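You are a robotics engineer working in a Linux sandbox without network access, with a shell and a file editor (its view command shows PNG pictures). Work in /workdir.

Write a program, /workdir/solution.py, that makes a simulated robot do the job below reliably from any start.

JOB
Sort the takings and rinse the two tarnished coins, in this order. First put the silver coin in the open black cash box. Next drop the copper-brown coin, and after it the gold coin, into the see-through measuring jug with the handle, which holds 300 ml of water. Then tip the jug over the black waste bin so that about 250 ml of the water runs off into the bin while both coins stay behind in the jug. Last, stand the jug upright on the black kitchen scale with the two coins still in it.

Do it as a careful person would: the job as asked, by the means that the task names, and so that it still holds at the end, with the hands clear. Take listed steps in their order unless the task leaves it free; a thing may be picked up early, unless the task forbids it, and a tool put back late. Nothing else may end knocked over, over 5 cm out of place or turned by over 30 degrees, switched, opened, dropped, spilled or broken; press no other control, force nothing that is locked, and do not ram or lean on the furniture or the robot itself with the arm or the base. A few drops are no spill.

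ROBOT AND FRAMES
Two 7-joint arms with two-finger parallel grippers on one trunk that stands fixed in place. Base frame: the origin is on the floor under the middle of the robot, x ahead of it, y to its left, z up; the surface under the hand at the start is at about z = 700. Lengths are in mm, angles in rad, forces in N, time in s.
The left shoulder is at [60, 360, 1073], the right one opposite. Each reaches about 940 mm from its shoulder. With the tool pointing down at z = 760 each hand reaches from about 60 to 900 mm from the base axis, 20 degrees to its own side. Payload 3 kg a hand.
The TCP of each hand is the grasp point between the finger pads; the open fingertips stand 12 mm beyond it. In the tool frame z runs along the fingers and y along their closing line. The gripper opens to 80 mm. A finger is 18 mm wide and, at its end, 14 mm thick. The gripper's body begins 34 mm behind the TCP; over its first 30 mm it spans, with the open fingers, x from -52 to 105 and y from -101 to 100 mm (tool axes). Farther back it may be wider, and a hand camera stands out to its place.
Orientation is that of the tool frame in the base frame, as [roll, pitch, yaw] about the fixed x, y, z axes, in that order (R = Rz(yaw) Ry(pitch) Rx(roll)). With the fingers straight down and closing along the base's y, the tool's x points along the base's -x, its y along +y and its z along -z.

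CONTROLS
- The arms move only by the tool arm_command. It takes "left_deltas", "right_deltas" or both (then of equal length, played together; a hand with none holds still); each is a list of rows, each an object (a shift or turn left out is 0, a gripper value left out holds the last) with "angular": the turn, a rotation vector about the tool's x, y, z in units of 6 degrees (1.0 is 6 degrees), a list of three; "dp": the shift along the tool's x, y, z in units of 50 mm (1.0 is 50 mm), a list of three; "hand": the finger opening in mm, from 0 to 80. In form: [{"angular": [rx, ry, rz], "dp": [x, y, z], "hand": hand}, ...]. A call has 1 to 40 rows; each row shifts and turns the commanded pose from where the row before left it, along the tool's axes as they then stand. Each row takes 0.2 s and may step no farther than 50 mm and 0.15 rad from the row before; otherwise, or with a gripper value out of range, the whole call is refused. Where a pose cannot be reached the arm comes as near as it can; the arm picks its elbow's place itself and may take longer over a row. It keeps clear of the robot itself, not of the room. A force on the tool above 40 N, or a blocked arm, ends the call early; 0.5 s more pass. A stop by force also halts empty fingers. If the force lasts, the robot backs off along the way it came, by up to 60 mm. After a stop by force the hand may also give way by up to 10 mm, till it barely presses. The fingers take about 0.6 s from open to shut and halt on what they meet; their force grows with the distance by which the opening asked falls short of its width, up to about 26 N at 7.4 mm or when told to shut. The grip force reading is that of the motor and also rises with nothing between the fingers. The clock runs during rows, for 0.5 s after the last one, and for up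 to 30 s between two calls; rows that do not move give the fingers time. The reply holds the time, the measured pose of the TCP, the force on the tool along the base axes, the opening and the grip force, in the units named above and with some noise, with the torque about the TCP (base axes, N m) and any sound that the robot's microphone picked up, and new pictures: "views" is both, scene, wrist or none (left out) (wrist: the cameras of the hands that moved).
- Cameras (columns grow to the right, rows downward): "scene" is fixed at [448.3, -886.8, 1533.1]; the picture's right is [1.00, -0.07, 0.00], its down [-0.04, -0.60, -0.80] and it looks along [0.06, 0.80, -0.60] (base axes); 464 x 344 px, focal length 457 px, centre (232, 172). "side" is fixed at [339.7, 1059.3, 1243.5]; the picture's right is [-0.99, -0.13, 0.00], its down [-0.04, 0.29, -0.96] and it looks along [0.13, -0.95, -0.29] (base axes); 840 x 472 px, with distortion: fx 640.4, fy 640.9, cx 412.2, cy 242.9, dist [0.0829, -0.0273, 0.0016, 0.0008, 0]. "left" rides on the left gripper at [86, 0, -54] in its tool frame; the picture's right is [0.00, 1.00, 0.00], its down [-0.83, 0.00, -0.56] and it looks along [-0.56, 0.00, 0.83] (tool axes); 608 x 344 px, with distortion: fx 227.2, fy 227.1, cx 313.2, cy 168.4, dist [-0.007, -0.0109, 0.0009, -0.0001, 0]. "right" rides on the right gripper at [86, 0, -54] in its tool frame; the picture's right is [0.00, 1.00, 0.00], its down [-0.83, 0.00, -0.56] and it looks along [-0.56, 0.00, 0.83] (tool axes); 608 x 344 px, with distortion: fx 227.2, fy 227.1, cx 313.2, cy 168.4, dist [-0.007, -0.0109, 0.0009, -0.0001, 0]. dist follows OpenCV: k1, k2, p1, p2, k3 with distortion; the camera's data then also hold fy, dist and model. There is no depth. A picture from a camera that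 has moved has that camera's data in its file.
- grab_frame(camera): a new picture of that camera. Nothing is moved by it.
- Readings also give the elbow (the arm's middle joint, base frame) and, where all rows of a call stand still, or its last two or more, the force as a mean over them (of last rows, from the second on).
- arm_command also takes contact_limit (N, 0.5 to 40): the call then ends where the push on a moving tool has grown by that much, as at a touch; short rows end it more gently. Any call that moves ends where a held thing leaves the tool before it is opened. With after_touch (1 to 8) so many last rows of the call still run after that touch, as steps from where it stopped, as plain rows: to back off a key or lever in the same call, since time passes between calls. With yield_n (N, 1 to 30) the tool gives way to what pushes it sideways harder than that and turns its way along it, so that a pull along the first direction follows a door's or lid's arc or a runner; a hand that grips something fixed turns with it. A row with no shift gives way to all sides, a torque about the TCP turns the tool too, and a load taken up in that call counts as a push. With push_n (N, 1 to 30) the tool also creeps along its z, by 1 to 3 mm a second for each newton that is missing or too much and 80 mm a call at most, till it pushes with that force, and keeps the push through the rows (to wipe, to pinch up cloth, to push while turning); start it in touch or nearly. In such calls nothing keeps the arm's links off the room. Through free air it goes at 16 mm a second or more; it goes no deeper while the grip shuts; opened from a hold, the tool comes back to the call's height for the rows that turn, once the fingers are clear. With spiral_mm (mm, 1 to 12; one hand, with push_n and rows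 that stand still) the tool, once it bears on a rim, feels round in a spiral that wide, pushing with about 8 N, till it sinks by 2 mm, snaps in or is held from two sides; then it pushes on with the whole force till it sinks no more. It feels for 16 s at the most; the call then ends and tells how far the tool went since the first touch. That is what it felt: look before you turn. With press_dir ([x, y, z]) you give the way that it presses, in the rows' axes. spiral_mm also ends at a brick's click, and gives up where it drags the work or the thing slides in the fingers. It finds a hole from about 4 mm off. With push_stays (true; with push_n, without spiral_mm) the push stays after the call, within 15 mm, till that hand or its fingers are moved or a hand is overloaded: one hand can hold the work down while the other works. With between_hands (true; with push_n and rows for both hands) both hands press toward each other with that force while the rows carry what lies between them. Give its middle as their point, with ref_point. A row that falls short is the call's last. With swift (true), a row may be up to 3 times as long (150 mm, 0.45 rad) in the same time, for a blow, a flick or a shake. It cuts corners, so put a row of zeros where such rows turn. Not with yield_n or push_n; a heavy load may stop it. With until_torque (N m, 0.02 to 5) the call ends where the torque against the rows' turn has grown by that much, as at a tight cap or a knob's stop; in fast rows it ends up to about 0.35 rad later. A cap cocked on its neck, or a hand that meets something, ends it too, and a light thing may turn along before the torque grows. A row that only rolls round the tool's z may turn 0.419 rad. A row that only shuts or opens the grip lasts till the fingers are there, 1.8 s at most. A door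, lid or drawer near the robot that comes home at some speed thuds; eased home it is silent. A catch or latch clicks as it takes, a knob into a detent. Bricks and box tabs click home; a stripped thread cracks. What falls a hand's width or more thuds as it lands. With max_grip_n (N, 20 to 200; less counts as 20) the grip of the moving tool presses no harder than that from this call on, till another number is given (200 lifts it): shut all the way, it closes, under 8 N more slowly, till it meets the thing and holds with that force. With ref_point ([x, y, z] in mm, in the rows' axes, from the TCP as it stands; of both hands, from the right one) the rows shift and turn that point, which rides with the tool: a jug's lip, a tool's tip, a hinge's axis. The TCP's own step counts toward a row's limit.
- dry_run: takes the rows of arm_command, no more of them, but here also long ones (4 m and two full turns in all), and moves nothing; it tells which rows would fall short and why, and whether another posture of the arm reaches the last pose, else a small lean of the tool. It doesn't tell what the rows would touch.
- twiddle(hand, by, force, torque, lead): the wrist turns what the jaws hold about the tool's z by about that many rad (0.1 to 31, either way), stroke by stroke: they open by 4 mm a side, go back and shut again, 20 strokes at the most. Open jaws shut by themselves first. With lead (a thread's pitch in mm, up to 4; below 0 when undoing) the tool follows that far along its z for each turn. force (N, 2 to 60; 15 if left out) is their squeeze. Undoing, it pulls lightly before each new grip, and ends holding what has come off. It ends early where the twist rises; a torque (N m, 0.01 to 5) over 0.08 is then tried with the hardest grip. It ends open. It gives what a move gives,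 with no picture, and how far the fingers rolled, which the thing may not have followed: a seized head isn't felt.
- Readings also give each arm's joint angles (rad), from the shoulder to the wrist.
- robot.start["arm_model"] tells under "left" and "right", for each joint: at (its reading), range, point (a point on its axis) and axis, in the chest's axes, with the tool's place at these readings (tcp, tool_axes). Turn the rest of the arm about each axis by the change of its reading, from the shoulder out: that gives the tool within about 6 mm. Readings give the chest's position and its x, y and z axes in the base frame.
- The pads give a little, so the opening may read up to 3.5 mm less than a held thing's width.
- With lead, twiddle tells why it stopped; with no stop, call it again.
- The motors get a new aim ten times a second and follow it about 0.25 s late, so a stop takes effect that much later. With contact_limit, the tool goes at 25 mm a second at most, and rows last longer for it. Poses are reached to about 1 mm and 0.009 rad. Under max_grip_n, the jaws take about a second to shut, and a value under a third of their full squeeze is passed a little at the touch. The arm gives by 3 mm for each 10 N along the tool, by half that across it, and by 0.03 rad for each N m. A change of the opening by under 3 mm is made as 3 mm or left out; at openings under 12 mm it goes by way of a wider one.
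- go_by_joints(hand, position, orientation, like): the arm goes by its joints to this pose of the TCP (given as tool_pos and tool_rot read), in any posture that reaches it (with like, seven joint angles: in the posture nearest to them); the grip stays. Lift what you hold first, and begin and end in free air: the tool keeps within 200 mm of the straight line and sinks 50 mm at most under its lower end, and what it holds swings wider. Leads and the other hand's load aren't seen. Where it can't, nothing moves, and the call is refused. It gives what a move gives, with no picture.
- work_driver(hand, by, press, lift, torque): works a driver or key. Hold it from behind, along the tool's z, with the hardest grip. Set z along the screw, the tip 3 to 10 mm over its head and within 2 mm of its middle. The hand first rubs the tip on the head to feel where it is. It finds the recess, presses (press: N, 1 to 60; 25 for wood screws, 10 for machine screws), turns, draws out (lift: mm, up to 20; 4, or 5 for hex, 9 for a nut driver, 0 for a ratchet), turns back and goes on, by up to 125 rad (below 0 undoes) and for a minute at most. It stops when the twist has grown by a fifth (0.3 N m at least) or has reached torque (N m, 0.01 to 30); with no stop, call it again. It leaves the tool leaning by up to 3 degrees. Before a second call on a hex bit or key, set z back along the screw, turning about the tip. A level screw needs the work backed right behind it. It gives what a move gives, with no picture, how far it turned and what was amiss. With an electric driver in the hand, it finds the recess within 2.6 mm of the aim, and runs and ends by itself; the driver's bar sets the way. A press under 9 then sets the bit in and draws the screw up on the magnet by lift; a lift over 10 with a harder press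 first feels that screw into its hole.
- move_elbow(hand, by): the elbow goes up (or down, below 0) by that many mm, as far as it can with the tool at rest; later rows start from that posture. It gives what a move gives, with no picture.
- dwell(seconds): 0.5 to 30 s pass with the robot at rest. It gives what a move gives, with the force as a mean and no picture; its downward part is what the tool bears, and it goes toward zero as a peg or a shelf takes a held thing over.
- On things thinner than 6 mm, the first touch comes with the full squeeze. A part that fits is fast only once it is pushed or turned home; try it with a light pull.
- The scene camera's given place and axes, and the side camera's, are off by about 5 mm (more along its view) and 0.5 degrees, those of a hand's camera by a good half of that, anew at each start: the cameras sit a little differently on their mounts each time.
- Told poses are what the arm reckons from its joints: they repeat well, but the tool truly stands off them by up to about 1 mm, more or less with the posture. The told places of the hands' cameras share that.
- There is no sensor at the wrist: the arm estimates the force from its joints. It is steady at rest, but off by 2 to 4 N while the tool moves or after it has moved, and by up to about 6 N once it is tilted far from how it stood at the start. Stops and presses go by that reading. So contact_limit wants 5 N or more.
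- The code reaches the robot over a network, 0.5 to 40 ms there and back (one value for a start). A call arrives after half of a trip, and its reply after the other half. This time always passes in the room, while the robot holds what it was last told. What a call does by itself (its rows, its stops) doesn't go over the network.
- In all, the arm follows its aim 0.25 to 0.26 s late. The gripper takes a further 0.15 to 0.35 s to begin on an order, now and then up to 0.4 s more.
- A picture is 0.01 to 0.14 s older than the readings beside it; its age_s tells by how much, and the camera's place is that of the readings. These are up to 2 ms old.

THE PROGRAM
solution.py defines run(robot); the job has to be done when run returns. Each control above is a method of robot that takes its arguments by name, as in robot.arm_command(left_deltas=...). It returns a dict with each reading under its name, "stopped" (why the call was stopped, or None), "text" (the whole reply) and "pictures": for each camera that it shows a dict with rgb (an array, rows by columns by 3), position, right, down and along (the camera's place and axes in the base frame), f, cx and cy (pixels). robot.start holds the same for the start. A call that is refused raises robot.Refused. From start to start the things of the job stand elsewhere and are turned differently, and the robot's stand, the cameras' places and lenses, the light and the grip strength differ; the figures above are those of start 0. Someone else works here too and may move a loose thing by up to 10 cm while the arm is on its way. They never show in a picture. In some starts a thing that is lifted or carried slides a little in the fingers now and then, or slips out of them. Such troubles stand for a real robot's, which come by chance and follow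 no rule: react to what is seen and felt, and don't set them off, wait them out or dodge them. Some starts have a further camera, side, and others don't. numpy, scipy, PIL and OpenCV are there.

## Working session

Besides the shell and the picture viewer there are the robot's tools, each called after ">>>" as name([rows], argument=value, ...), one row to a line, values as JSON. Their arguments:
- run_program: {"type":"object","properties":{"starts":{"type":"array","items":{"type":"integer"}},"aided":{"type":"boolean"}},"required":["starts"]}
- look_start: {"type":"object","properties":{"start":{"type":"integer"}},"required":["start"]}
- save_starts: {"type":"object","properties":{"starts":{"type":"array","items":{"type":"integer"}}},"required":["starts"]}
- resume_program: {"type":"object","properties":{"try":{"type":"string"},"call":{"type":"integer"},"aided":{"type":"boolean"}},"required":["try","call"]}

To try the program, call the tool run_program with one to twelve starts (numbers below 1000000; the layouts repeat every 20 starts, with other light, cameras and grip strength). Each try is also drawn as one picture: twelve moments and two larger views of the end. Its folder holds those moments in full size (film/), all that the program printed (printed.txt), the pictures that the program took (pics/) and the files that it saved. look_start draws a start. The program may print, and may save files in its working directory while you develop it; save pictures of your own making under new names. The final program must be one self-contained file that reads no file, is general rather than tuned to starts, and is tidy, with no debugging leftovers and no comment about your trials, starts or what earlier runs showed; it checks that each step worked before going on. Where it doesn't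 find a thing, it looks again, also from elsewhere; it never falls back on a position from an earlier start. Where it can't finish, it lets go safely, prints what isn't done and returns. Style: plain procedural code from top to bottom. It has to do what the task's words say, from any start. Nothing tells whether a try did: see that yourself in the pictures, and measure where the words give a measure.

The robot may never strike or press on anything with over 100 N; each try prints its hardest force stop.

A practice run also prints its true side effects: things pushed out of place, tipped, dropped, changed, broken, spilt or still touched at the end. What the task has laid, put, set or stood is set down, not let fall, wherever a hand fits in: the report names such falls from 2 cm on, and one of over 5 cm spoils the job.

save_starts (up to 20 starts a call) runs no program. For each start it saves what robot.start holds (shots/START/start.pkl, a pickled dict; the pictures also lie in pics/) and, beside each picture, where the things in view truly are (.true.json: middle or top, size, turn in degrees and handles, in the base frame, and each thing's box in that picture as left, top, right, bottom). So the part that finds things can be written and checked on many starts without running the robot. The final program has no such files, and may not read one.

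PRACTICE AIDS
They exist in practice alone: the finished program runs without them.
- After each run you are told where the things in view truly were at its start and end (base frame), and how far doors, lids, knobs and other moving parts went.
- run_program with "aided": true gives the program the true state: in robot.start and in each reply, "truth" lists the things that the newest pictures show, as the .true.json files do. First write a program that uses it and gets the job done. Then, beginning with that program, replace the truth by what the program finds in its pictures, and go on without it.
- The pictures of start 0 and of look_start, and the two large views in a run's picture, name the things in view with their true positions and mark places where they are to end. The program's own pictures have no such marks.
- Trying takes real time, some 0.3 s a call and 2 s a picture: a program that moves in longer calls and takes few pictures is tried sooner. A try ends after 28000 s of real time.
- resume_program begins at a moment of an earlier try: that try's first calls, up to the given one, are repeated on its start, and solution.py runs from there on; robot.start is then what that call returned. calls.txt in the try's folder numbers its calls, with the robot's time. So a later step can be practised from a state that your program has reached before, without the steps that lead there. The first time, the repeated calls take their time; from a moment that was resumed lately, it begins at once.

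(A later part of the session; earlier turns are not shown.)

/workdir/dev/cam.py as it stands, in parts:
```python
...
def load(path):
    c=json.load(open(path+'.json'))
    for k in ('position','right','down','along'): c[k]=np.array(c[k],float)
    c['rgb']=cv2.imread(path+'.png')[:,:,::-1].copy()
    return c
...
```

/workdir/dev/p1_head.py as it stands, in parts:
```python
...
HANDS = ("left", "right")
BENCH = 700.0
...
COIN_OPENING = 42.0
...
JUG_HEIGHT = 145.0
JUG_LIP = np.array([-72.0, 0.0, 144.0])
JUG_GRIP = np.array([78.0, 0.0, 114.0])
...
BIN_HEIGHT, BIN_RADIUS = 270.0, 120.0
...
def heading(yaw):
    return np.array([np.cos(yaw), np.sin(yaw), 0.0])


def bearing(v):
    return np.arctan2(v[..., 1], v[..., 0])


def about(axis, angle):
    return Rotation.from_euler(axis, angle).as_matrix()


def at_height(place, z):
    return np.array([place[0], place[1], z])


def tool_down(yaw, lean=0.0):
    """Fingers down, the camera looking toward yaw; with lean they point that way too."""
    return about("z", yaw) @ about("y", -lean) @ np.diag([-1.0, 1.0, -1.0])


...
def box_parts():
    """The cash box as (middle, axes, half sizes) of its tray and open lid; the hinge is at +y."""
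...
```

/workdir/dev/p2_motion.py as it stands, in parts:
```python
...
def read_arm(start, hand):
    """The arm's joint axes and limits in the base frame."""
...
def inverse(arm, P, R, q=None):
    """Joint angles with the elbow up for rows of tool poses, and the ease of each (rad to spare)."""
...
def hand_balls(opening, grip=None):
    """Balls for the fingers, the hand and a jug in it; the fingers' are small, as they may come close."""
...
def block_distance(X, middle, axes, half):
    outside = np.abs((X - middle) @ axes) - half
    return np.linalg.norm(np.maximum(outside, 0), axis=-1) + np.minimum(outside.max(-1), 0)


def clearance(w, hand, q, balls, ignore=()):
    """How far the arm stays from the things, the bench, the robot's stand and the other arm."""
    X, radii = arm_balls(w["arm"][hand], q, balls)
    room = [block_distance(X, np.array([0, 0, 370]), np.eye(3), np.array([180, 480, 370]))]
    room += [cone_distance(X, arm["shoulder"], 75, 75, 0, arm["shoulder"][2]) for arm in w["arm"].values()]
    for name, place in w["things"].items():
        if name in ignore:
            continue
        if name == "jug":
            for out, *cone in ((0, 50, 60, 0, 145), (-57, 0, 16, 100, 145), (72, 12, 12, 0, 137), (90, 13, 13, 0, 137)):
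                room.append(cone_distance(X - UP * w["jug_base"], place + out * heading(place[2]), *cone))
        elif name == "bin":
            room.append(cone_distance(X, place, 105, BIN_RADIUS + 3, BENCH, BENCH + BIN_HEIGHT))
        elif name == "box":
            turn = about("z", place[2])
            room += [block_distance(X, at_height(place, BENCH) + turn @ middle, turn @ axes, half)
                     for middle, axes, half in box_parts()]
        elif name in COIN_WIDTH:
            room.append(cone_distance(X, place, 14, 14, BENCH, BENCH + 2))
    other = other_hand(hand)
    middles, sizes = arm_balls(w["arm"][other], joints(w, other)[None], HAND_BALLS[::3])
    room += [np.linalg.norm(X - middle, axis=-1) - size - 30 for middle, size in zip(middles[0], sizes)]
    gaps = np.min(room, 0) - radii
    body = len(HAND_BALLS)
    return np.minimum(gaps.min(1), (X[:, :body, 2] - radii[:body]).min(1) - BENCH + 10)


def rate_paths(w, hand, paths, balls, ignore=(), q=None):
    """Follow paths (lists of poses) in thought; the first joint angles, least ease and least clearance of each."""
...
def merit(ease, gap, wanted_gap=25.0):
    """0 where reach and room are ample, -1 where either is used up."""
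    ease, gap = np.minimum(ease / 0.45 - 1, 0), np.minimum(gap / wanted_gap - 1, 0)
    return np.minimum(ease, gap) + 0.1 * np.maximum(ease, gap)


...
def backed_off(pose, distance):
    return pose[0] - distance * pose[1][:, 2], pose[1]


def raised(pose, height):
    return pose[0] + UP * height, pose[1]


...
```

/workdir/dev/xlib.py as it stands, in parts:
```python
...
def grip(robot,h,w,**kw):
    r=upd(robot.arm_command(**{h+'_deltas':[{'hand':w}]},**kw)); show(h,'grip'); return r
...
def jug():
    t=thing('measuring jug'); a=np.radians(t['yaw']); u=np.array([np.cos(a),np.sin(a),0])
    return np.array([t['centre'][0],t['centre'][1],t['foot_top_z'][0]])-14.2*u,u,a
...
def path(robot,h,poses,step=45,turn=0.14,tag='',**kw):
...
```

View /workdir/v/m.png

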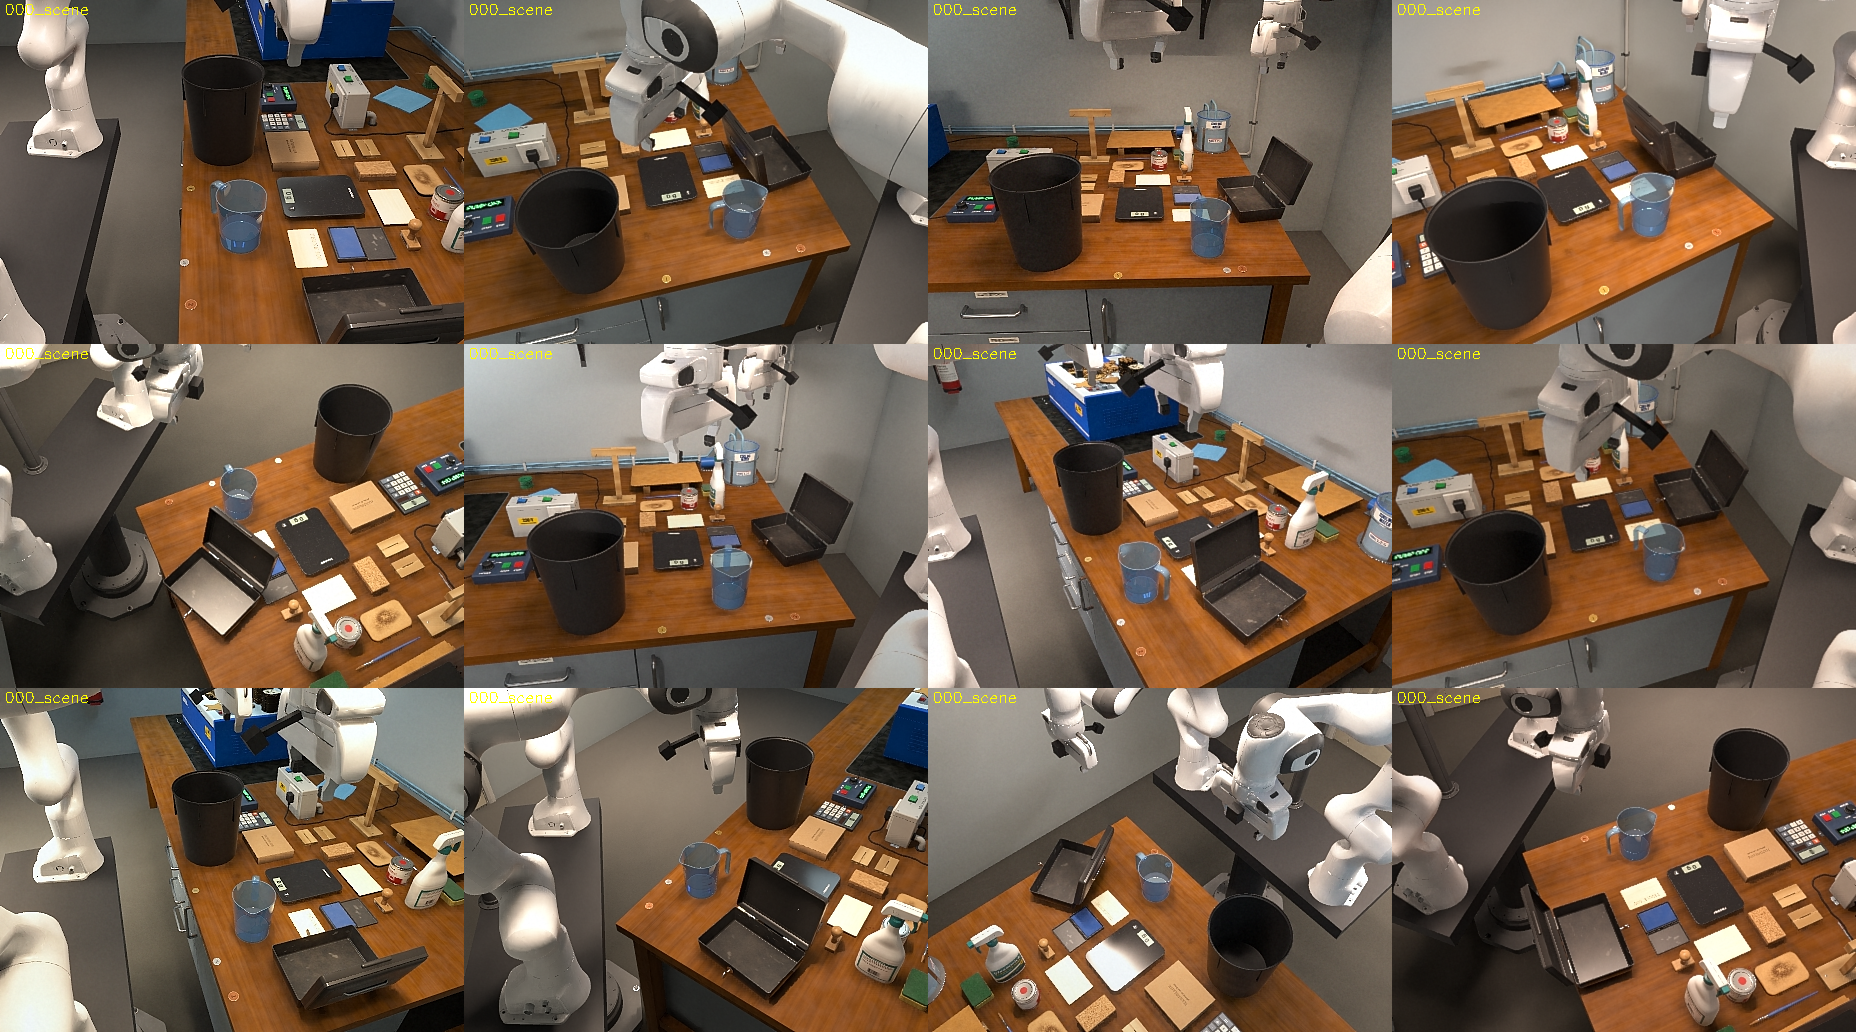

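```bash
cd /workdir; cat > dev/truth.py <<'E'
import json,glob,pickle,numpy as np
def to_things(lst):
    T={}
    for t in lst:
        n=t['name']; yaw=np.radians(t['yaw'])
        if n=='coin':
            k={21:'silver',26:'copper',23:'gold'}[int(round(max(t['size'][:2])))]
            T[k]=np.array([*t['centre'][:2],0.])
        elif n=='measuring jug':
            T['jug']=np.array([t['centre'][0]-14.2*np.cos(yaw),t['centre'][1]-14.2*np.sin(yaw),yaw])
        elif n=='waste bin': T['bin']=np.array([*t['centre'][:2],0.])
        elif n=='cash box': T['box']=np.array([*t['centre'][:2],yaw])
        elif n=='kitchen scale pan': T['scale']=np.array([*t['top'][:2],yaw])
    return T
def layout(s):
    T={}
    for f in glob.glob(f'/workdir/shots/{s}/pics/*.true.json'):
        T.update(to_things(json.load(open(f))['things']))
    return T,pickle.load(open(f'/workdir/shots/{s}/start.pkl','rb'))
if __name__=='__main__':
    for s in range(20):
        T,st=layout(s)
        print(s,' '.join(f"{k}({v[0]:.0f},{v[1]:.0f}"+(f",{np.degrees(v[2]):.0f})" if k in('jug','box','scale') else ')') for k,v in sorted(T.items())), list(st['pictures']), st['chest position'])
E
python3 dev/truth.py; cat runs/007_start0/calls.txt | head -20; cat runs/006_start8/printed.txt | tail -30 | cut -c1-260
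```

```text
0 bin(510,350) box(773,-312,-177) copper(405,-250) gold(405,150) jug(529,-61,130) scale(778,80,-90) silver(390,-129) ['scene', 'right', 'left', 'side'] [0.2, 0.0, 1072.9]
1 0.1 s grab_frame
2 2.5 s arm_command
3 4.1 s arm_command
4 5.1 s arm_command
5 6.8 s arm_command
6 8.7 s arm_command
7 9.8 s arm_command
8 9.8 s grab_frame
9 11.1 s arm_command
10 12.4 s arm_command
11 13.5 s arm_command
12 14.6 s arm_command
13 15.3 s arm_command
14 15.3 s grab_frame
15 17.0 s arm_command
16 17.9 s arm_command
17 19.8 s arm_command
18 21.4 s arm_command
19 22.5 s arm_command
20 22.5 s grab_frame
 right t 2.0 p [349.7, -500.0, 1199.4] rot [3.138, 0.002, -3.138] F [-2.3, 1.6, 0.1] M [-0.03, -0.11, -0.01] w 80.0 gf 0.1 q [-0.087, -0.787, -0.253, 2.414, -0.175, 1.499, -0.26] stop None
[8.86533298e-12] [0.58916119]
 left t 3.8 p [445.9, 9.0, 1150.0] rot [-3.14, 0.0, 2.398] F [0.7, 2.4, 1.3] M [-0.19, 0.18, -0.18] w 80.0 gf 0.0 q [0.408, -0.129, 0.314, 2.007, 0.042, 1.26, -0.037] stop None
 left t 5.5 p [446.5, 9.6, 922.9] rot [-3.141, 0.188, 2.407] F [-1.1, 3.1, 1.5] M [-0.29, -0.03, -0.18] w 80.0 gf 0.0 q [0.407, 0.098, 0.321, 2.449, -0.073, 0.412, 0.052] stop None
[9.17397401e-10] [0.3659755]
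 left t 6.9 p [557.0, 8.6, 1031.2] rot [3.14, 0.005, 2.402] F [0.5, 0.9, 1.8] M [-0.11, -0.1, -0.03] w 80.0 gf 0.1 q [0.354, 0.223, 0.279, 1.895, -0.073, 1.028, -0.075] stop None
goj left t 8.1 p [557.6, 8.8, 933.6] rot [-2.969, -0.005, 2.704] F [1.4, 2.8, 2.6] M [-0.2, 0.18, -0.01] w 80.0 gf 0.0 q [0.555, 0.339, 0.026, 1.995, 0.229, 0.803, -0.016] stop None
      like [ 0.58  0.33  0.    2.    0.24  0.8  -0.02]
 left t 9.5 p [560.5, 17.0, 863.5] rot [-2.969, 0.003, 2.704] F [0.5, 2.5, 1.6] M [-0.3, -0.04, -0.03] w 76.0 gf 0.2 q [0.536, 0.457, 0.04, 2.021, 0.253, 0.651, -0.068] stop None
 left t 10.8 p [556.7, 7.9, 814.1] rot [-2.964, 0.0, 2.709] F [-0.6, 1.1, -0.1] M [0.0, -0.12, -0.05] w 76.0 gf 0.1 q [0.536, 0.565, 0.059, 2.0, 0.271, 0.565, -0.075] stop None
grip left t 12.4 p [556.8, 8.2, 814.0] rot [-2.965, 0.0, 2.709] F [-0.7, 1.2, 0.6] M [-0.01, -0.15, -0.06] w 50.0 gf 23.6 q [0.538, 0.565, 0.059, 2.0, 0.269, 0.565, -0.073] stop None
 left t 15.1 p [557.1, 9.9, 963.5] rot [-2.969, 0.002, 2.709] F [-0.2, 1.3, -4.0] M [0.31, -0.14, -0.16] w 50.0 gf 24.3 q [0.532, 0.286, 0.047, 1.988, 0.209, 0.852, 0.007] stop None
 left t 20.2 p [450.6, -33.4, 964.3] rot [-2.969, -0.009, -1.957] F [-0.3, 0.7, -1.7] M [0.04, 0.23, -0.11] w 50.0 gf 23.7 q [0.792, 0.096, 0.005, 2.297, -0.112, 0.59, 2.07] stop None
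 left t 22.7 p [697.9, 112.0, 933.8] rot [-2.964, 0.005, -1.937] F [1.1, -0.7, -2.9] M [0.29, 0.53, -0.13] w 50.0 gf 23.6 q [0.539, 0.489, -0.183, 1.813, 0.124, 0.672, 1.499] stop None
 left t 24.2 p [700.3, 110.8, 843.5] rot [-2.967, 0.002, -1.938] F [2.0, 0.2, -3.2] M [0.09, 0.66, -0.14] w 50.0 gf 23.9 q [0.513, 0.653, -0.148, 1.801, 0.166, 0.524, 1.47] stop None
 left t 25.5 p [699.4, 110.5, 834.6] rot [-2.971, 0.002, -1.946] F [-0.5, 2.0, -3.6] M [0.01, 0.27, 0.02] w 50.0 gf 23.8 q [0.508, 0.668, -0.143, 1.799, 0.168, 0.511, 1.461] stop None
grip left t 26.7 p [700.4, 110.3, 834.8] rot [-2.969, 0.002, -1.946] F [1.0, 0.3, 0.7] M [-0.02, -0.05, -0.09] w 76.0 gf 0.1 q [0.508, 0.672, -0.143, 1.794, 0.168, 0.513, 1.461] stop None
WEIGH left t 30.1 p [691.3, 113.9, 880.5] rot [-2.964, -0.007, -1.946] F [1.2, 0.2, -0.4] M [-0.04, 0.23, -0.11] w 76.0 gf 0.1 q [0.518, 0.559, -0.154, 1.855, 0.161, 0.56, 1.463] stop NoneTraceback (most recent call last):
  File "/workdir/dev/truth.py", line 22, in <module>
    T,st=layout(s)
         ~~~~~~^^^
  File "/workdir/dev/truth.py", line 18, in layout
    T.update(to_things(json.load(open(f))['things']))
             ~~~~~~~~~^^^^^^^^^^^^^^^^^^^^^^^^^^^^^^
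  File "/workdir/dev/truth.py", line 5, in to_things
    n=t['name']; yaw=np.radians(t['yaw'])
                                ~^^^^^^^
KeyError: 'yaw'
```

```bash
cd /workdir; sed -i "s/yaw=np.radians(t\['yaw'\])/yaw=np.radians(t.get('yaw',0))/" dev/truth.py; python3 dev/truth.py
```

```text
0 bin(510,350) box(773,-312,-177) copper(405,-250) gold(405,150) jug(529,-61,130) scale(778,80,-90) silver(390,-129) ['scene', 'right', 'left', 'side'] [0.2, 0.0, 1072.9]
1 bin(820,311) box(540,-311,-35) copper(322,-39) gold(605,244) jug(512,-20,48) scale(819,-69,-135) silver(401,26) ['scene', 'right', 'left', 'side'] [0.0, -0.1, 1073.1]
2 bin(891,382) box(595,-269,144) copper(420,54) gold(656,313) jug(549,45,-35) scale(890,1,-135) silver(449,88) ['scene', 'right', 'left', 'side'] [0.0, -0.0, 1073.3]
3 bin(856,417) box(570,-250,-46) copper(392,81) gold(640,350) jug(584,105,46) scale(854,37,-135) silver(461,153) ['scene', 'right', 'left', 'side'] [0.1, -0.1, 1072.7]
4 bin(856,417) box(603,-239,-23) copper(334,40) gold(640,350) jug(570,97,134) scale(854,37,-135) silver(447,167) ['scene', 'right', 'left', 'side'] [-0.0, 0.0, 1073.0]
5 bin(820,311) box(520,-336,149) copper(338,-25) gold(605,244) jug(529,28,-51) scale(819,-69,-135) silver(394,26) ['scene', 'right', 'left', 'side'] [0.1, 0.1, 1072.9]
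6 bin(560,300) box(803,-319,9) copper(455,-300) gold(455,100) jug(547,-114,-66) scale(828,30,-90) silver(447,-190) ['scene', 'right', 'left', 'side'] [-0.0, -0.2, 1073.1]
7 bin(820,311) box(566,-332,135) copper(324,-52) gold(605,244) jug(514,-6,-9) scale(819,-69,-135) silver(378,18) ['scene', 'right', 'left', 'side'] [0.1, 0.1, 1073.1]
8 bin(510,350) box(661,-253,180) copper(405,-250) gold(405,150) jug(524,-62,65) scale(778,80,-90) silver(394,-138) ['scene', 'right', 'left', 'side'] [0.0, 0.0, 1072.8]
9 bin(820,311) box(566,-318,-53) copper(305,-76) gold(594,239) jug(480,-28,15) scale(819,-69,-135) silver(378,18) ['scene', 'right', 'left', 'side'] [0.1, -0.0, 1073.0]
10 bin(510,350) box(730,-303,31) copper(411,-187) gold(405,150) jug(520,-51,-90) scale(778,80,-90) silver(410,-107) ['scene', 'right', 'left', 'side'] [-0.1, 0.1, 1073.0]
11 bin(820,311) box(547,-349,131) copper(369,1) gold(605,244) jug(544,21,-135) scale(819,-69,-135) silver(453,79) ['scene', 'right', 'left', 'side'] [0.2, -0.0, 1072.8]
12 bin(856,417) box(549,-204,-131) copper(416,124) gold(640,350) jug(552,118,-51) scale(854,37,-135) silver(448,152) ['scene', 'right', 'left', 'side'] [0.1, 0.2, 1073.0]
13 bin(560,300) box(815,-368,-169) copper(464,-286) gold(467,92) jug(578,-187,-93) scale(828,30,-90) silver(455,-220) ['scene', 'right', 'left', 'side'] [0.0, -0.1, 1072.9]
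14 bin(560,300) box(766,-344,-161) copper(472,-271) gold(455,100) jug(591,-110,-172) scale(828,30,-90) silver(466,-195) ['scene', 'right', 'left', 'side'] [-0.1, 0.1, 1072.8]
15 bin(856,346) box(525,-236,139) copper(357,-4) gold(640,279) jug(569,18,117) scale(854,-34,-135) silver(380,35) ['scene', 'right', 'left', 'side'] [0.1, -0.0, 1072.9]
16 bin(891,311) box(624,-302,-36) copper(392,-39) gold(675,244) jug(602,18,-44) scale(890,-69,-135) silver(466,49) ['scene', 'right', 'left', 'side'] [-0.0, -0.0, 1073.0]
17 bin(891,382) box(541,-168,-54) copper(416,36) gold(675,315) jug(602,88,61) scale(890,1,-135) silver(515,161) ['scene', 'right', 'left', 'side'] [-0.1, -0.3, 1073.1]
18 bin(510,350) box(672,-305,-17) copper(392,-188) gold(405,150) jug(520,-51,-90) scale(778,80,-90) silver(398,-128) ['scene', 'right', 'left', 'side'] [0.0, 0.1, 1072.9]
19 bin(856,417) box(539,-209,-43) copper(357,67) gold(631,332) jug(564,98,83) scale(854,37,-135) silver(414,124) ['scene', 'right', 'left', 'side'] [-0.1, -0.2, 1073.1]
```

```bash
cd /workdir; python3 - <<'E'
s=open('dev/p2_motion.py').read()
s=s.replace('''            room += [block_distance(X, at_height(place, BENCH) + turn @ middle, turn @ axes, half)
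                     for middle, axes, half in box_parts()]''','''            room += [block_distance(X, at_height(place, BENCH) + turn @ middle, turn @ axes, half)
                     for part, (middle, axes, half) in zip(("tray", "lid"), box_parts()) if part not in ignore]''')
open('dev/p2_motion.py','w').write(s)
E
cat > dev/p4_plan.py <<'E'
# ---------------------------------------------------------------- planning

def turns(count):
    return np.arange(count) * 2 * np.pi / count


def toward_shoulder(w, hand, place):
    return heading(bearing(w["arm"][hand]["shoulder"] - place))


def best_of(w, hand, options, paths, balls, ignore, costs, wanted_gap=25.0):
    """The best (merit, option) among options whose paths the hand has to follow."""
    _, ease, gap = rate_paths(w, hand, paths, balls, ignore)
    merits = merit(ease, gap, wanted_gap) - costs
    return merits.max(), options[np.argmax(merits)]


def pinch_pose(place, yaw, lean):
    """The fingertips on the bench at both sides of a coin, which lies by their lowest edge if they lean."""
    slant = abs(lean)
    ahead = 12 * np.sin(slant) - 9 * np.cos(slant) + np.interp(slant, [0, 0.1, 0.17, 0.35], [9, 4, 1.5, 0])
    depth = 12 * np.cos(slant) + 9 * np.sin(slant)
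    return at_height(place, BENCH + depth) - np.sign(lean) * ahead * heading(yaw), tool_down(yaw, lean)


def release_pose(w, vessel, spot, yaw, lean):
    """The tool with a coin on the floor of the cash box or in the mouth of the jug."""
    place = w["things"][vessel]
    p, R = pinch_pose(place + about("z", place[2]) @ [*spot, 0], yaw, lean)
    return raised((p, R), 2 if vessel == "box" else JUG_HEIGHT - 24)


def plan_release(w, hand, vessel, held_lean):
    """Where and how to let go of a coin: (merit, (spot, yaw, lean))."""
    if vessel == "box":
        spots = [(x, y) for x in (0, -35, 35, -70, 70) for y in (0, -20, -38)]
        options = [(spot, w["things"]["box"][2] + yaw, held_lean) for spot in spots for yaw in turns(12)]
    else:
        options = [((0, 0), yaw, lean) for yaw in turns(24) for lean in (0, 0.2, -0.2)]
    poses = [release_pose(w, vessel, *option) for option in options]
    costs = [np.hypot(*spot) / 300 + abs(lean - held_lean) / 4 + 0.1 * abs(np.sin(yaw - w["things"]["box"][2]))
             * (vessel == "box") for spot, yaw, lean in options]
    paths = [[raised(pose, 110), raised(pose, 50), pose] for pose in poses]
    return best_of(w, hand, options, paths, hand_balls(34), ("tray", "jug") if vessel == "jug" else ("tray",),
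                   np.array(costs))


def plan_pinch(w, name, vessel):
    """The hand, yaw and lean with the most room for taking a coin to its vessel."""
    options = [(yaw, lean) for yaw in turns(36) for lean in (0, 0.1, -0.1, 0.17, -0.17, 0.26, -0.26, 0.4, -0.4)]
    poses = [pinch_pose(w["things"][name], *option) for option in options]
    paths = [[backed_off(pose, back) for back in (130, 80, 35, 0)] for pose in poses]
    costs = np.array([1.6 * abs(lean) for _, lean in options])
    plans = []
    for hand in HANDS:
        value, (yaw, lean) = best_of(w, hand, options, paths, hand_balls(COIN_OPENING), (name,), costs, 18.0)
        plans.append((value + 0.5 * plan_release(w, hand, vessel, lean)[0], hand, yaw, lean))
    return max(plans)


def jug_grip(lean, side):
    """The tool's pose in the jug's frame: one finger inside the rim, the other outside the handle."""
    return JUG_GRIP, about("y", lean) @ tool_down(side * np.pi / 2)


def holding(grip, base, turn):
    """The tool's pose that puts the jug's base and axes there."""
    return base + turn @ grip[0], turn @ grip[1]


def pour_pose(w, hand, grip, way, tilt):
    """The tool with the jug tilted, its lip over the bin once water can run and its foot above the rim."""
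    yaw, short, lead_in = way
    turn = about("z", yaw) @ about("y", -tilt)
    short = short + lead_in * max(0.0, 1 - tilt / np.radians(45))
    height = BENCH + BIN_HEIGHT + 29 + max(0.0, 144 * np.cos(tilt) - 22 * np.sin(tilt))
    lip = at_height(w["things"]["bin"], height) + short * toward_shoulder(w, hand, w["things"]["bin"])
    return holding(grip, lip - turn @ JUG_LIP, turn)


def plan_pour(w, hand, grip):
    """How to tip the jug over the bin: (merit, (the handle's yaw, the lip's way short of the middle, lead-in))."""
    options = [(yaw, short, lead_in) for yaw in turns(24) for short, lead_in in ((0, 0), (20, 80), (45, 120), (70, 170))]
    paths = [[pour_pose(w, hand, grip, way, tilt) for tilt in np.radians([0, 22, 45, 57, 69, 81])] for way in options]
    costs = np.array([(short / 90) ** 2 for _, short, _ in options])
    return best_of(w, hand, options, paths, hand_balls(50, grip), ("jug",), costs)


def standing_pose(w, hand, grip, place, level, way):
    yaw, short = way
    return holding(grip, at_height(place, level) + short * toward_shoulder(w, hand, place), about("z", yaw))


def plan_standing(w, hand, grip, place, level):
    """How to stand the jug at a place: (merit, (the handle's yaw, the way short of the place))."""
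    options = [(yaw, short) for yaw in turns(36) for short in (0, 8, 16)]
    poses = [standing_pose(w, hand, grip, place, level, way) for way in options]
    paths = [[raised(pose, 70), pose, backed_off(pose, 60)] for pose in poses]
    costs = np.array([(short / 30) ** 2 for _, short in options])
    return best_of(w, hand, options, paths, hand_balls(50, grip), ("jug",), costs)
E
cat > dev/t2.py <<'E'
import sys,time; sys.path.insert(0,'/workdir/dev')
from truth import *
exec(''.join(open('/workdir/dev/'+f).read() for f in ('p1_head.py','p2_motion.py','p4_plan.py')))
def mk(s):
    T,st=layout(s)
    w={'robot':None,'now':dict(st),'arm':{h:read_arm(st,h) for h in HANDS},'things':T,'jug_base':BENCH}
    for h in HANDS:
        side=np.sign(w['arm'][h]['shoulder'][1])
        q,e=inverse(w['arm'][h],np.array([[400.0, side * 520, BENCH + 560]]), tool_down(-side * 0.9, 0.1)[None])
        w['now'][h+'_joint angles']=q[0]
    return w
if __name__=='__main__':
  for s in map(int,sys.argv[1:]):
    w=mk(s); t=time.time(); o=''
    for n,v in (('silver','box'),('copper','jug'),('gold','jug')):
        m,h,yaw,lean=plan_pinch(w,n,v); r=plan_release(w,h,v,lean)
        pose=pinch_pose(w['things'][n],yaw,lean)
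        _,e,g=rate_paths(w,h,[[backed_off(pose, back) for back in (130, 80, 35, 0)]],hand_balls(42),(n,))
        o+=f' {n} {m:.2f} {h[0]} y{np.degrees(yaw):.0f} l{lean} e{e[0]:.2f} g{g[0]:.0f} rel{r[0]:.2f} |'
        del w['things'][n]
    print(s,o,round(time.time()-t,1))
E
python3 dev/t2.py $(seq 0 19)
```

```text
0  silver -0.31 r y30 l-0.1 e0.41 g29 rel-0.10 | copper 0.00 l y0 l0 e0.72 g46 rel0.00 | gold 0.00 r y10 l0 e0.70 g20 rel0.00 | 1.2
1  silver -0.46 r y10 l0.1 e0.37 g15 rel-0.18 | copper -0.02 l y40 l0 e0.44 g53 rel0.00 | gold 0.00 l y0 l0 e0.57 g45 rel0.00 | 1.2
2  silver -0.81 r y350 l0.4 e0.40 g17 rel-0.12 | copper -0.17 r y0 l0.1 e0.46 g20 rel-0.03 | gold 0.00 l y0 l0 e0.66 g53 rel0.00 | 1.4
3  silver -0.05 r y10 l0 e0.78 g19 rel-0.10 | copper 0.00 r y0 l0 e0.56 g53 rel0.00 | gold 0.00 l y0 l0 e0.62 g46 rel0.00 | 1.9
4  silver -1.00 r y350 l0.4 e0.47 g12 rel-0.09 | copper 0.00 r y240 l0 e0.45 g53 rel0.00 | gold 0.00 l y0 l0 e0.62 g46 rel0.00 | 1.3
5  silver -0.10 r y0 l0 e0.47 g19 rel-0.19 | copper -0.03 l y120 l0 e0.44 g34 rel0.00 | gold 0.00 l y0 l0 e0.57 g45 rel0.00 | 1.2
6  silver -0.46 r y70 l0 e0.29 g14 rel-0.18 | copper 0.00 l y0 l0 e0.46 g28 rel0.00 | gold 0.00 r y10 l0 e0.68 g20 rel0.00 | 1.4
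7  silver -0.20 r y310 l0 e0.43 g16 rel-0.18 | copper 0.00 l y30 l0 e0.45 g49 rel0.00 | gold 0.00 l y0 l0 e0.57 g45 rel0.00 | 1.6
8  silver -0.32 r y30 l-0.1 e0.40 g25 rel-0.10 | copper 0.00 l y0 l0 e0.72 g41 rel0.00 | gold 0.00 r y10 l0 e0.70 g20 rel0.00 | 1.6
9  silver -0.88 r y300 l0.1 e0.20 g8 rel-0.18 | copper 0.00 l y0 l0 e0.45 g25 rel0.00 | gold 0.00 l y0 l0 e0.55 g53 rel0.00 | 1.8
10  silver -0.78 r y0 l0 e0.31 g9 rel-0.56 | copper 0.00 l y0 l0 e0.78 g26 rel0.00 | gold 0.00 r y10 l0 e0.70 g20 rel0.00 | 1.3
11  silver -0.83 r y350 l0.4 e0.39 g16 rel-0.09 | copper -0.06 r y320 l0 e0.42 g41 rel0.00 | gold 0.00 l y0 l0 e0.57 g45 rel0.00 | 1.2
12  silver -0.86 r y350 l0.4 e0.46 g18 rel-0.44 | copper 0.00 r y0 l0 e0.67 g20 rel0.00 | gold 0.00 l y0 l0 e0.62 g46 rel0.00 | 1.2
13  silver -0.44 r y50 l0 e0.29 g14 rel-0.10 | copper 0.00 l y0 l0 e0.50 g25 rel0.00 | gold 0.00 r y20 l0 e0.68 g29 rel0.00 | 1.3
14  silver -0.33 r y30 l0 e0.33 g17 rel-0.10 | copper 0.00 l y0 l0 e0.53 g26 rel0.00 | gold 0.00 r y10 l0 e0.68 g20 rel0.00 | 2.1
15  silver -0.09 r y10 l0 e0.47 g18 rel-0.18 | copper -0.06 l y120 l0 e0.42 g46 rel0.00 | gold 0.00 l y0 l0 e0.63 g46 rel0.00 | 2.1
16  silver -0.05 r y0 l0 e0.61 g23 rel-0.10 | copper 0.00 l y0 l0 e0.49 g53 rel0.00 | gold 0.00 l y0 l0 e0.72 g46 rel0.00 | 2.1
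17  silver -0.68 l y280 l0.4 e0.54 g20 rel-0.09 | copper -0.09 r y0 l0 e0.52 g24 rel-0.18 | gold -0.04 l y0 l0 e0.70 g33 rel-0.08 | 2.1
18  silver -0.28 r y30 l-0.1 e0.42 g19 rel-0.10 | copper 0.00 l y0 l0 e0.76 g36 rel0.00 | gold 0.00 r y10 l0 e0.70 g20 rel0.00 | 1.9
19  silver -0.05 r y0 l0 e0.66 g36 rel-0.10 | copper 0.00 r y0 l0 e0.50 g53 rel0.00 | gold 0.00 l y0 l0 e0.60 g43 rel0.00 | 1.6
```

```bash
cd /workdir; cat > dev/t3.py <<'E'
from t2 import *
for s in map(int,sys.argv[1:]):
    w=mk(s); n='silver'; o=''
    for lean in (0,0.1,0.17,0.26,0.4,-0.1,-0.17,-0.26):
        best=(-99,)
        for h in HANDS:
            ys=turns(72)
            _,e,g=rate_paths(w,h,[[backed_off(pinch_pose(w['things'][n],y,lean), back) for back in (130, 80, 35, 0)] for y in ys],hand_balls(42),(n,))
            k=np.argmax(np.where(e>0.1,g,-99)); best=max(best,(g[k] if e[k]>0.1 else -99,h[0],np.degrees(ys[k]),e[k]))
        o+=f' | {lean}: g{best[0]:.0f} {best[1]}{best[2]:.0f} e{best[3]:.2f}'
    print(s,o)
E
cd dev; python3 t3.py 0 1 2 4 9 10 11 12 17 18; cd ..; ls runs/005_start0/pics runs/007_start0/pics | head -70
```

```text
0  | 0: g42 l355 e0.64 | 0.1: g48 r355 e0.14 | 0.17: g48 l0 e0.51 | 0.26: g40 r65 e0.24 | 0.4: g25 r70 e0.27 | -0.1: g34 r55 e0.40 | -0.17: g31 l160 e0.46 | -0.26: g34 l160 e0.39
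1  | 0: g8 l305 e0.41 | 0.1: g15 l305 e0.26 | 0.17: g16 l305 e0.16 | 0.26: g21 l15 e0.24 | 0.4: g25 r0 e0.14 | -0.1: g2 l305 e0.55 | -0.17: g1 r205 e0.27 | -0.26: g7 r110 e0.74
2  | 0: g-7 r305 e0.43 | 0.1: g-0 r305 e0.34 | 0.17: g5 r300 e0.25 | 0.26: g10 r15 e0.36 | 0.4: g18 r15 e0.19 | -0.1: g-7 r200 e0.53 | -0.17: g-6 l110 e0.33 | -0.26: g-2 r205 e0.33
4  | 0: g1 r315 e0.49 | 0.1: g3 l315 e0.17 | 0.17: g5 r310 e0.30 | 0.26: g9 r310 e0.25 | 0.4: g15 r305 e0.15 | -0.1: g3 r205 e0.66 | -0.17: g3 r205 e0.58 | -0.26: g3 r210 e0.45
9  | 0: g1 l300 e0.38 | 0.1: g8 l300 e0.24 | 0.17: g9 l300 e0.14 | 0.26: g13 r300 e0.16 | 0.4: g21 r335 e0.11 | -0.1: g-6 l110 e0.24 | -0.17: g-5 r200 e0.25 | -0.26: g-2 l205 e0.46
10  | 0: g11 l355 e0.63 | 0.1: g18 l355 e0.53 | 0.17: g19 l355 e0.47 | 0.26: g24 l355 e0.40 | 0.4: g25 l345 e0.20 | -0.1: g4 l355 e0.74 | -0.17: g-3 l355 e0.82 | -0.26: g2 l155 e0.33
11  | 0: g-4 r5 e0.64 | 0.1: g3 r5 e0.54 | 0.17: g5 r5 e0.47 | 0.26: g10 r290 e0.16 | 0.4: g17 r330 e0.30 | -0.1: g-9 l105 e0.22 | -0.17: g-8 r195 e0.45 | -0.26: g-4 l100 e0.40
12  | 0: g-3 r15 e0.76 | 0.1: g4 r15 e0.65 | 0.17: g6 r20 e0.56 | 0.26: g11 r20 e0.46 | 0.4: g19 r345 e0.42 | -0.1: g-7 r205 e0.64 | -0.17: g-6 l115 e0.26 | -0.26: g-3 l115 e0.16
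17  | 0: g3 l355 e0.45 | 0.1: g9 l355 e0.31 | 0.17: g11 r355 e0.75 | 0.26: g15 r355 e0.68 | 0.4: g24 r320 e0.30 | -0.1: g-3 l95 e0.35 | -0.17: g-2 l185 e0.25 | -0.26: g-1 l90 e0.50
18  | 0: g28 r30 e0.27 | 0.1: g35 r35 e0.11 | 0.17: g37 l35 e0.40 | 0.26: g40 r45 e0.22 | 0.4: g25 r65 e0.29 | -0.1: g20 r10 e0.41 | -0.17: g16 l5 e0.80 | -0.26: g14 l250 e0.92
runs/005_start0/pics:
000_left.json
000_left.png
000_right.json
000_right.png
000_scene.json
000_scene.png
000_side.json
000_side.png
013_left.json
013_left.png
014_scene.json
014_scene.png
021_left.json
021_left.png
021_scene.json
021_scene.png
022_left.json
022_left.png
023_left.json
023_left.png
024_left.json
024_left.png
025_left.json
025_left.png
026_left.json
026_left.png
027_left.json
027_left.png
027_scene.json
027_scene.png
028_side.json
028_side.png
031_scene.json
031_scene.png
032_left.json
032_left.png
042_left.json
042_left.png
043_scene.json
043_scene.png
050_left.json
050_left.png
051_left.json
051_left.png
053_left.json
053_left.png
053_scene.json
053_scene.png
056_scene.json
056_scene.png
057_left.json
057_left.png
068_left.json
068_left.png
069_scene.json
069_scene.png
076_left.json
076_left.png
077_left.json
077_left.png
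080_scene.json
080_scene.png
081_left.json
081_left.png
091_left.json
091_left.png
092_scene.json
092_scene.png
098_left.json
```

```bash
cd /workdir; cat >> dev/p4_plan.py <<'E'


def plan_grip(w, hand, grip):
    """The merit of taking the jug where it stands with this grip."""
    place = w["things"]["jug"]
    pose = holding(grip, at_height(place, w["jug_base"]), about("z", place[2]))
    path = [backed_off(pose, 130), backed_off(pose, 62), pose, raised(pose, 100)]
    return best_of(w, hand, [None], [path], hand_balls(JUG_OPENING), ("jug",), 0.0)[0]
E
cat > dev/t4.py <<'E'
from t2 import *
for s in map(int,sys.argv[1:]):
    w=mk(s); t=time.time(); rows=[]
    for n in COIN_WIDTH: del w['things'][n]
    for h in HANDS:
        for lean in (0,0.09,0.17,0.24):
            for side in (1,-1):
                g=jug_grip(lean,side); a=plan_grip(w,h,g); b=plan_pour(w,h,g); c=plan_standing(w,h,g,w['things']['scale'],718)
                rows.append((min(a,b[0],c[0])+0.2*(a+b[0]+c[0])-lean,h[0],lean,side,a,b,c))
    rows.sort(key=lambda r:-r[0])
    for r in rows[:2]:
        print(s,'%.2f %s l%.2f s%d grip %.2f pour %.2f yaw%.0f sh%d  scale %.2f yaw%.0f sh%d'%(r[0],r[1],r[2],r[3],r[4],r[5][0],np.degrees(r[5][1][0]),r[5][1][1],r[6][0],np.degrees(r[6][1][0]),r[6][1][1]),round(time.time()-t,1))
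E
cd dev; python3 t4.py $(seq 0 19)
```

```text
0 -0.00 l l0.00 s-1 grip 0.00 pour -0.00 yaw60 sh0  scale 0.00 yaw60 sh0 2.5
0 -0.00 l l0.00 s1 grip 0.00 pour -0.00 yaw300 sh0  scale 0.00 yaw70 sh0 2.5
1 -0.10 l l0.00 s-1 grip 0.00 pour -0.05 yaw60 sh20  scale -0.07 yaw140 sh8 2.6
1 -0.15 l l0.09 s-1 grip 0.00 pour -0.05 yaw75 sh20  scale 0.00 yaw130 sh0 2.6
2 -1.44 l l0.09 s-1 grip 0.00 pour -1.05 yaw60 sh70  scale -0.42 yaw160 sh16 2.3
2 -1.44 l l0.09 s1 grip 0.00 pour -1.06 yaw315 sh70  scale -0.41 yaw160 sh16 2.3
3 -0.30 l l0.00 s-1 grip 0.00 pour -0.25 yaw60 sh45  scale 0.00 yaw140 sh0 3.0
3 -0.63 l l0.09 s-1 grip 0.00 pour -0.45 yaw75 sh45  scale 0.00 yaw120 sh0 3.0
4 -0.30 l l0.00 s-1 grip 0.00 pour -0.25 yaw60 sh45  scale 0.00 yaw140 sh0 3.7
4 -0.30 l l0.00 s1 grip 0.00 pour -0.25 yaw300 sh45  scale 0.00 yaw140 sh0 3.7
5 -0.10 l l0.00 s-1 grip 0.00 pour -0.05 yaw60 sh20  scale -0.07 yaw140 sh8 3.7
5 -0.10 l l0.00 s1 grip 0.00 pour -0.05 yaw285 sh20  scale -0.07 yaw140 sh8 3.7
6 -0.00 l l0.00 s1 grip 0.00 pour -0.00 yaw330 sh0  scale 0.00 yaw110 sh0 3.2
6 -0.20 l l0.00 s-1 grip -0.16 pour -0.00 yaw15 sh0  scale 0.00 yaw110 sh0 3.2
7 -0.10 l l0.00 s-1 grip 0.00 pour -0.05 yaw60 sh20  scale -0.07 yaw140 sh8 2.5
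7 -0.15 l l0.09 s-1 grip 0.00 pour -0.05 yaw75 sh20  scale 0.00 yaw130 sh0 2.5
8 -0.00 l l0.00 s-1 grip 0.00 pour -0.00 yaw60 sh0  scale 0.00 yaw60 sh0 2.5
8 -0.00 l l0.00 s1 grip 0.00 pour -0.00 yaw300 sh0  scale 0.00 yaw70 sh0 2.5
9 -0.10 l l0.00 s-1 grip 0.00 pour -0.05 yaw60 sh20  scale -0.07 yaw140 sh8 2.5
9 -0.15 l l0.09 s-1 grip 0.00 pour -0.05 yaw75 sh20  scale 0.00 yaw130 sh0 2.5
10 -0.79 l l0.00 s1 grip -0.66 pour -0.00 yaw300 sh0  scale 0.00 yaw70 sh0 2.5
10 -0.79 l l0.00 s-1 grip -0.66 pour -0.00 yaw60 sh0  scale 0.00 yaw60 sh0 2.5
11 -0.10 l l0.00 s-1 grip 0.00 pour -0.05 yaw60 sh20  scale -0.07 yaw140 sh8 2.6
11 -0.10 l l0.00 s1 grip 0.00 pour -0.05 yaw285 sh20  scale -0.07 yaw140 sh8 2.6
12 -0.30 l l0.00 s-1 grip 0.00 pour -0.25 yaw60 sh45  scale 0.00 yaw140 sh0 2.4
12 -0.30 l l0.00 s1 grip 0.00 pour -0.25 yaw300 sh45  scale 0.00 yaw140 sh0 2.4
13 -0.73 r l0.00 s-1 grip 0.00 pour -0.61 yaw90 sh70  scale 0.00 yaw190 sh0 2.6
13 -0.73 r l0.00 s1 grip 0.00 pour -0.61 yaw15 sh70  scale 0.00 yaw210 sh0 2.6
14 -0.00 l l0.00 s1 grip 0.00 pour -0.00 yaw330 sh0  scale 0.00 yaw110 sh0 3.4
14 -0.09 l l0.09 s1 grip 0.00 pour -0.00 yaw330 sh0  scale 0.00 yaw160 sh0 3.4
15 -0.53 l l0.09 s1 grip 0.00 pour -0.35 yaw300 sh45  scale -0.07 yaw150 sh0 3.1
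15 -0.53 l l0.09 s-1 grip 0.00 pour -0.36 yaw60 sh45  scale -0.07 yaw140 sh8 3.1
16 -2.39 l l0.17 s-1 grip 0.00 pour -1.64 yaw75 sh70  scale -1.28 yaw150 sh16 2.5
16 -2.83 l l0.17 s1 grip -1.73 pour -1.64 yaw285 sh70  scale -1.29 yaw150 sh16 2.5
17 -1.45 l l0.09 s-1 grip 0.00 pour -1.06 yaw60 sh70  scale -0.42 yaw160 sh16 3.1
17 -1.52 l l0.09 s1 grip -0.32 pour -1.07 yaw315 sh70  scale -0.41 yaw160 sh16 3.1
18 -0.46 l l0.00 s1 grip -0.38 pour -0.00 yaw300 sh0  scale 0.00 yaw70 sh0 3.8
18 -0.64 l l0.09 s1 grip -0.45 pour -0.00 yaw300 sh0  scale 0.00 yaw80 sh0 3.8
19 -0.30 l l0.00 s-1 grip 0.00 pour -0.25 yaw60 sh45  scale 0.00 yaw140 sh0 3.8
19 -0.30 l l0.00 s1 grip 0.00 pour -0.25 yaw300 sh45  scale 0.00 yaw140 sh0 3.8
```

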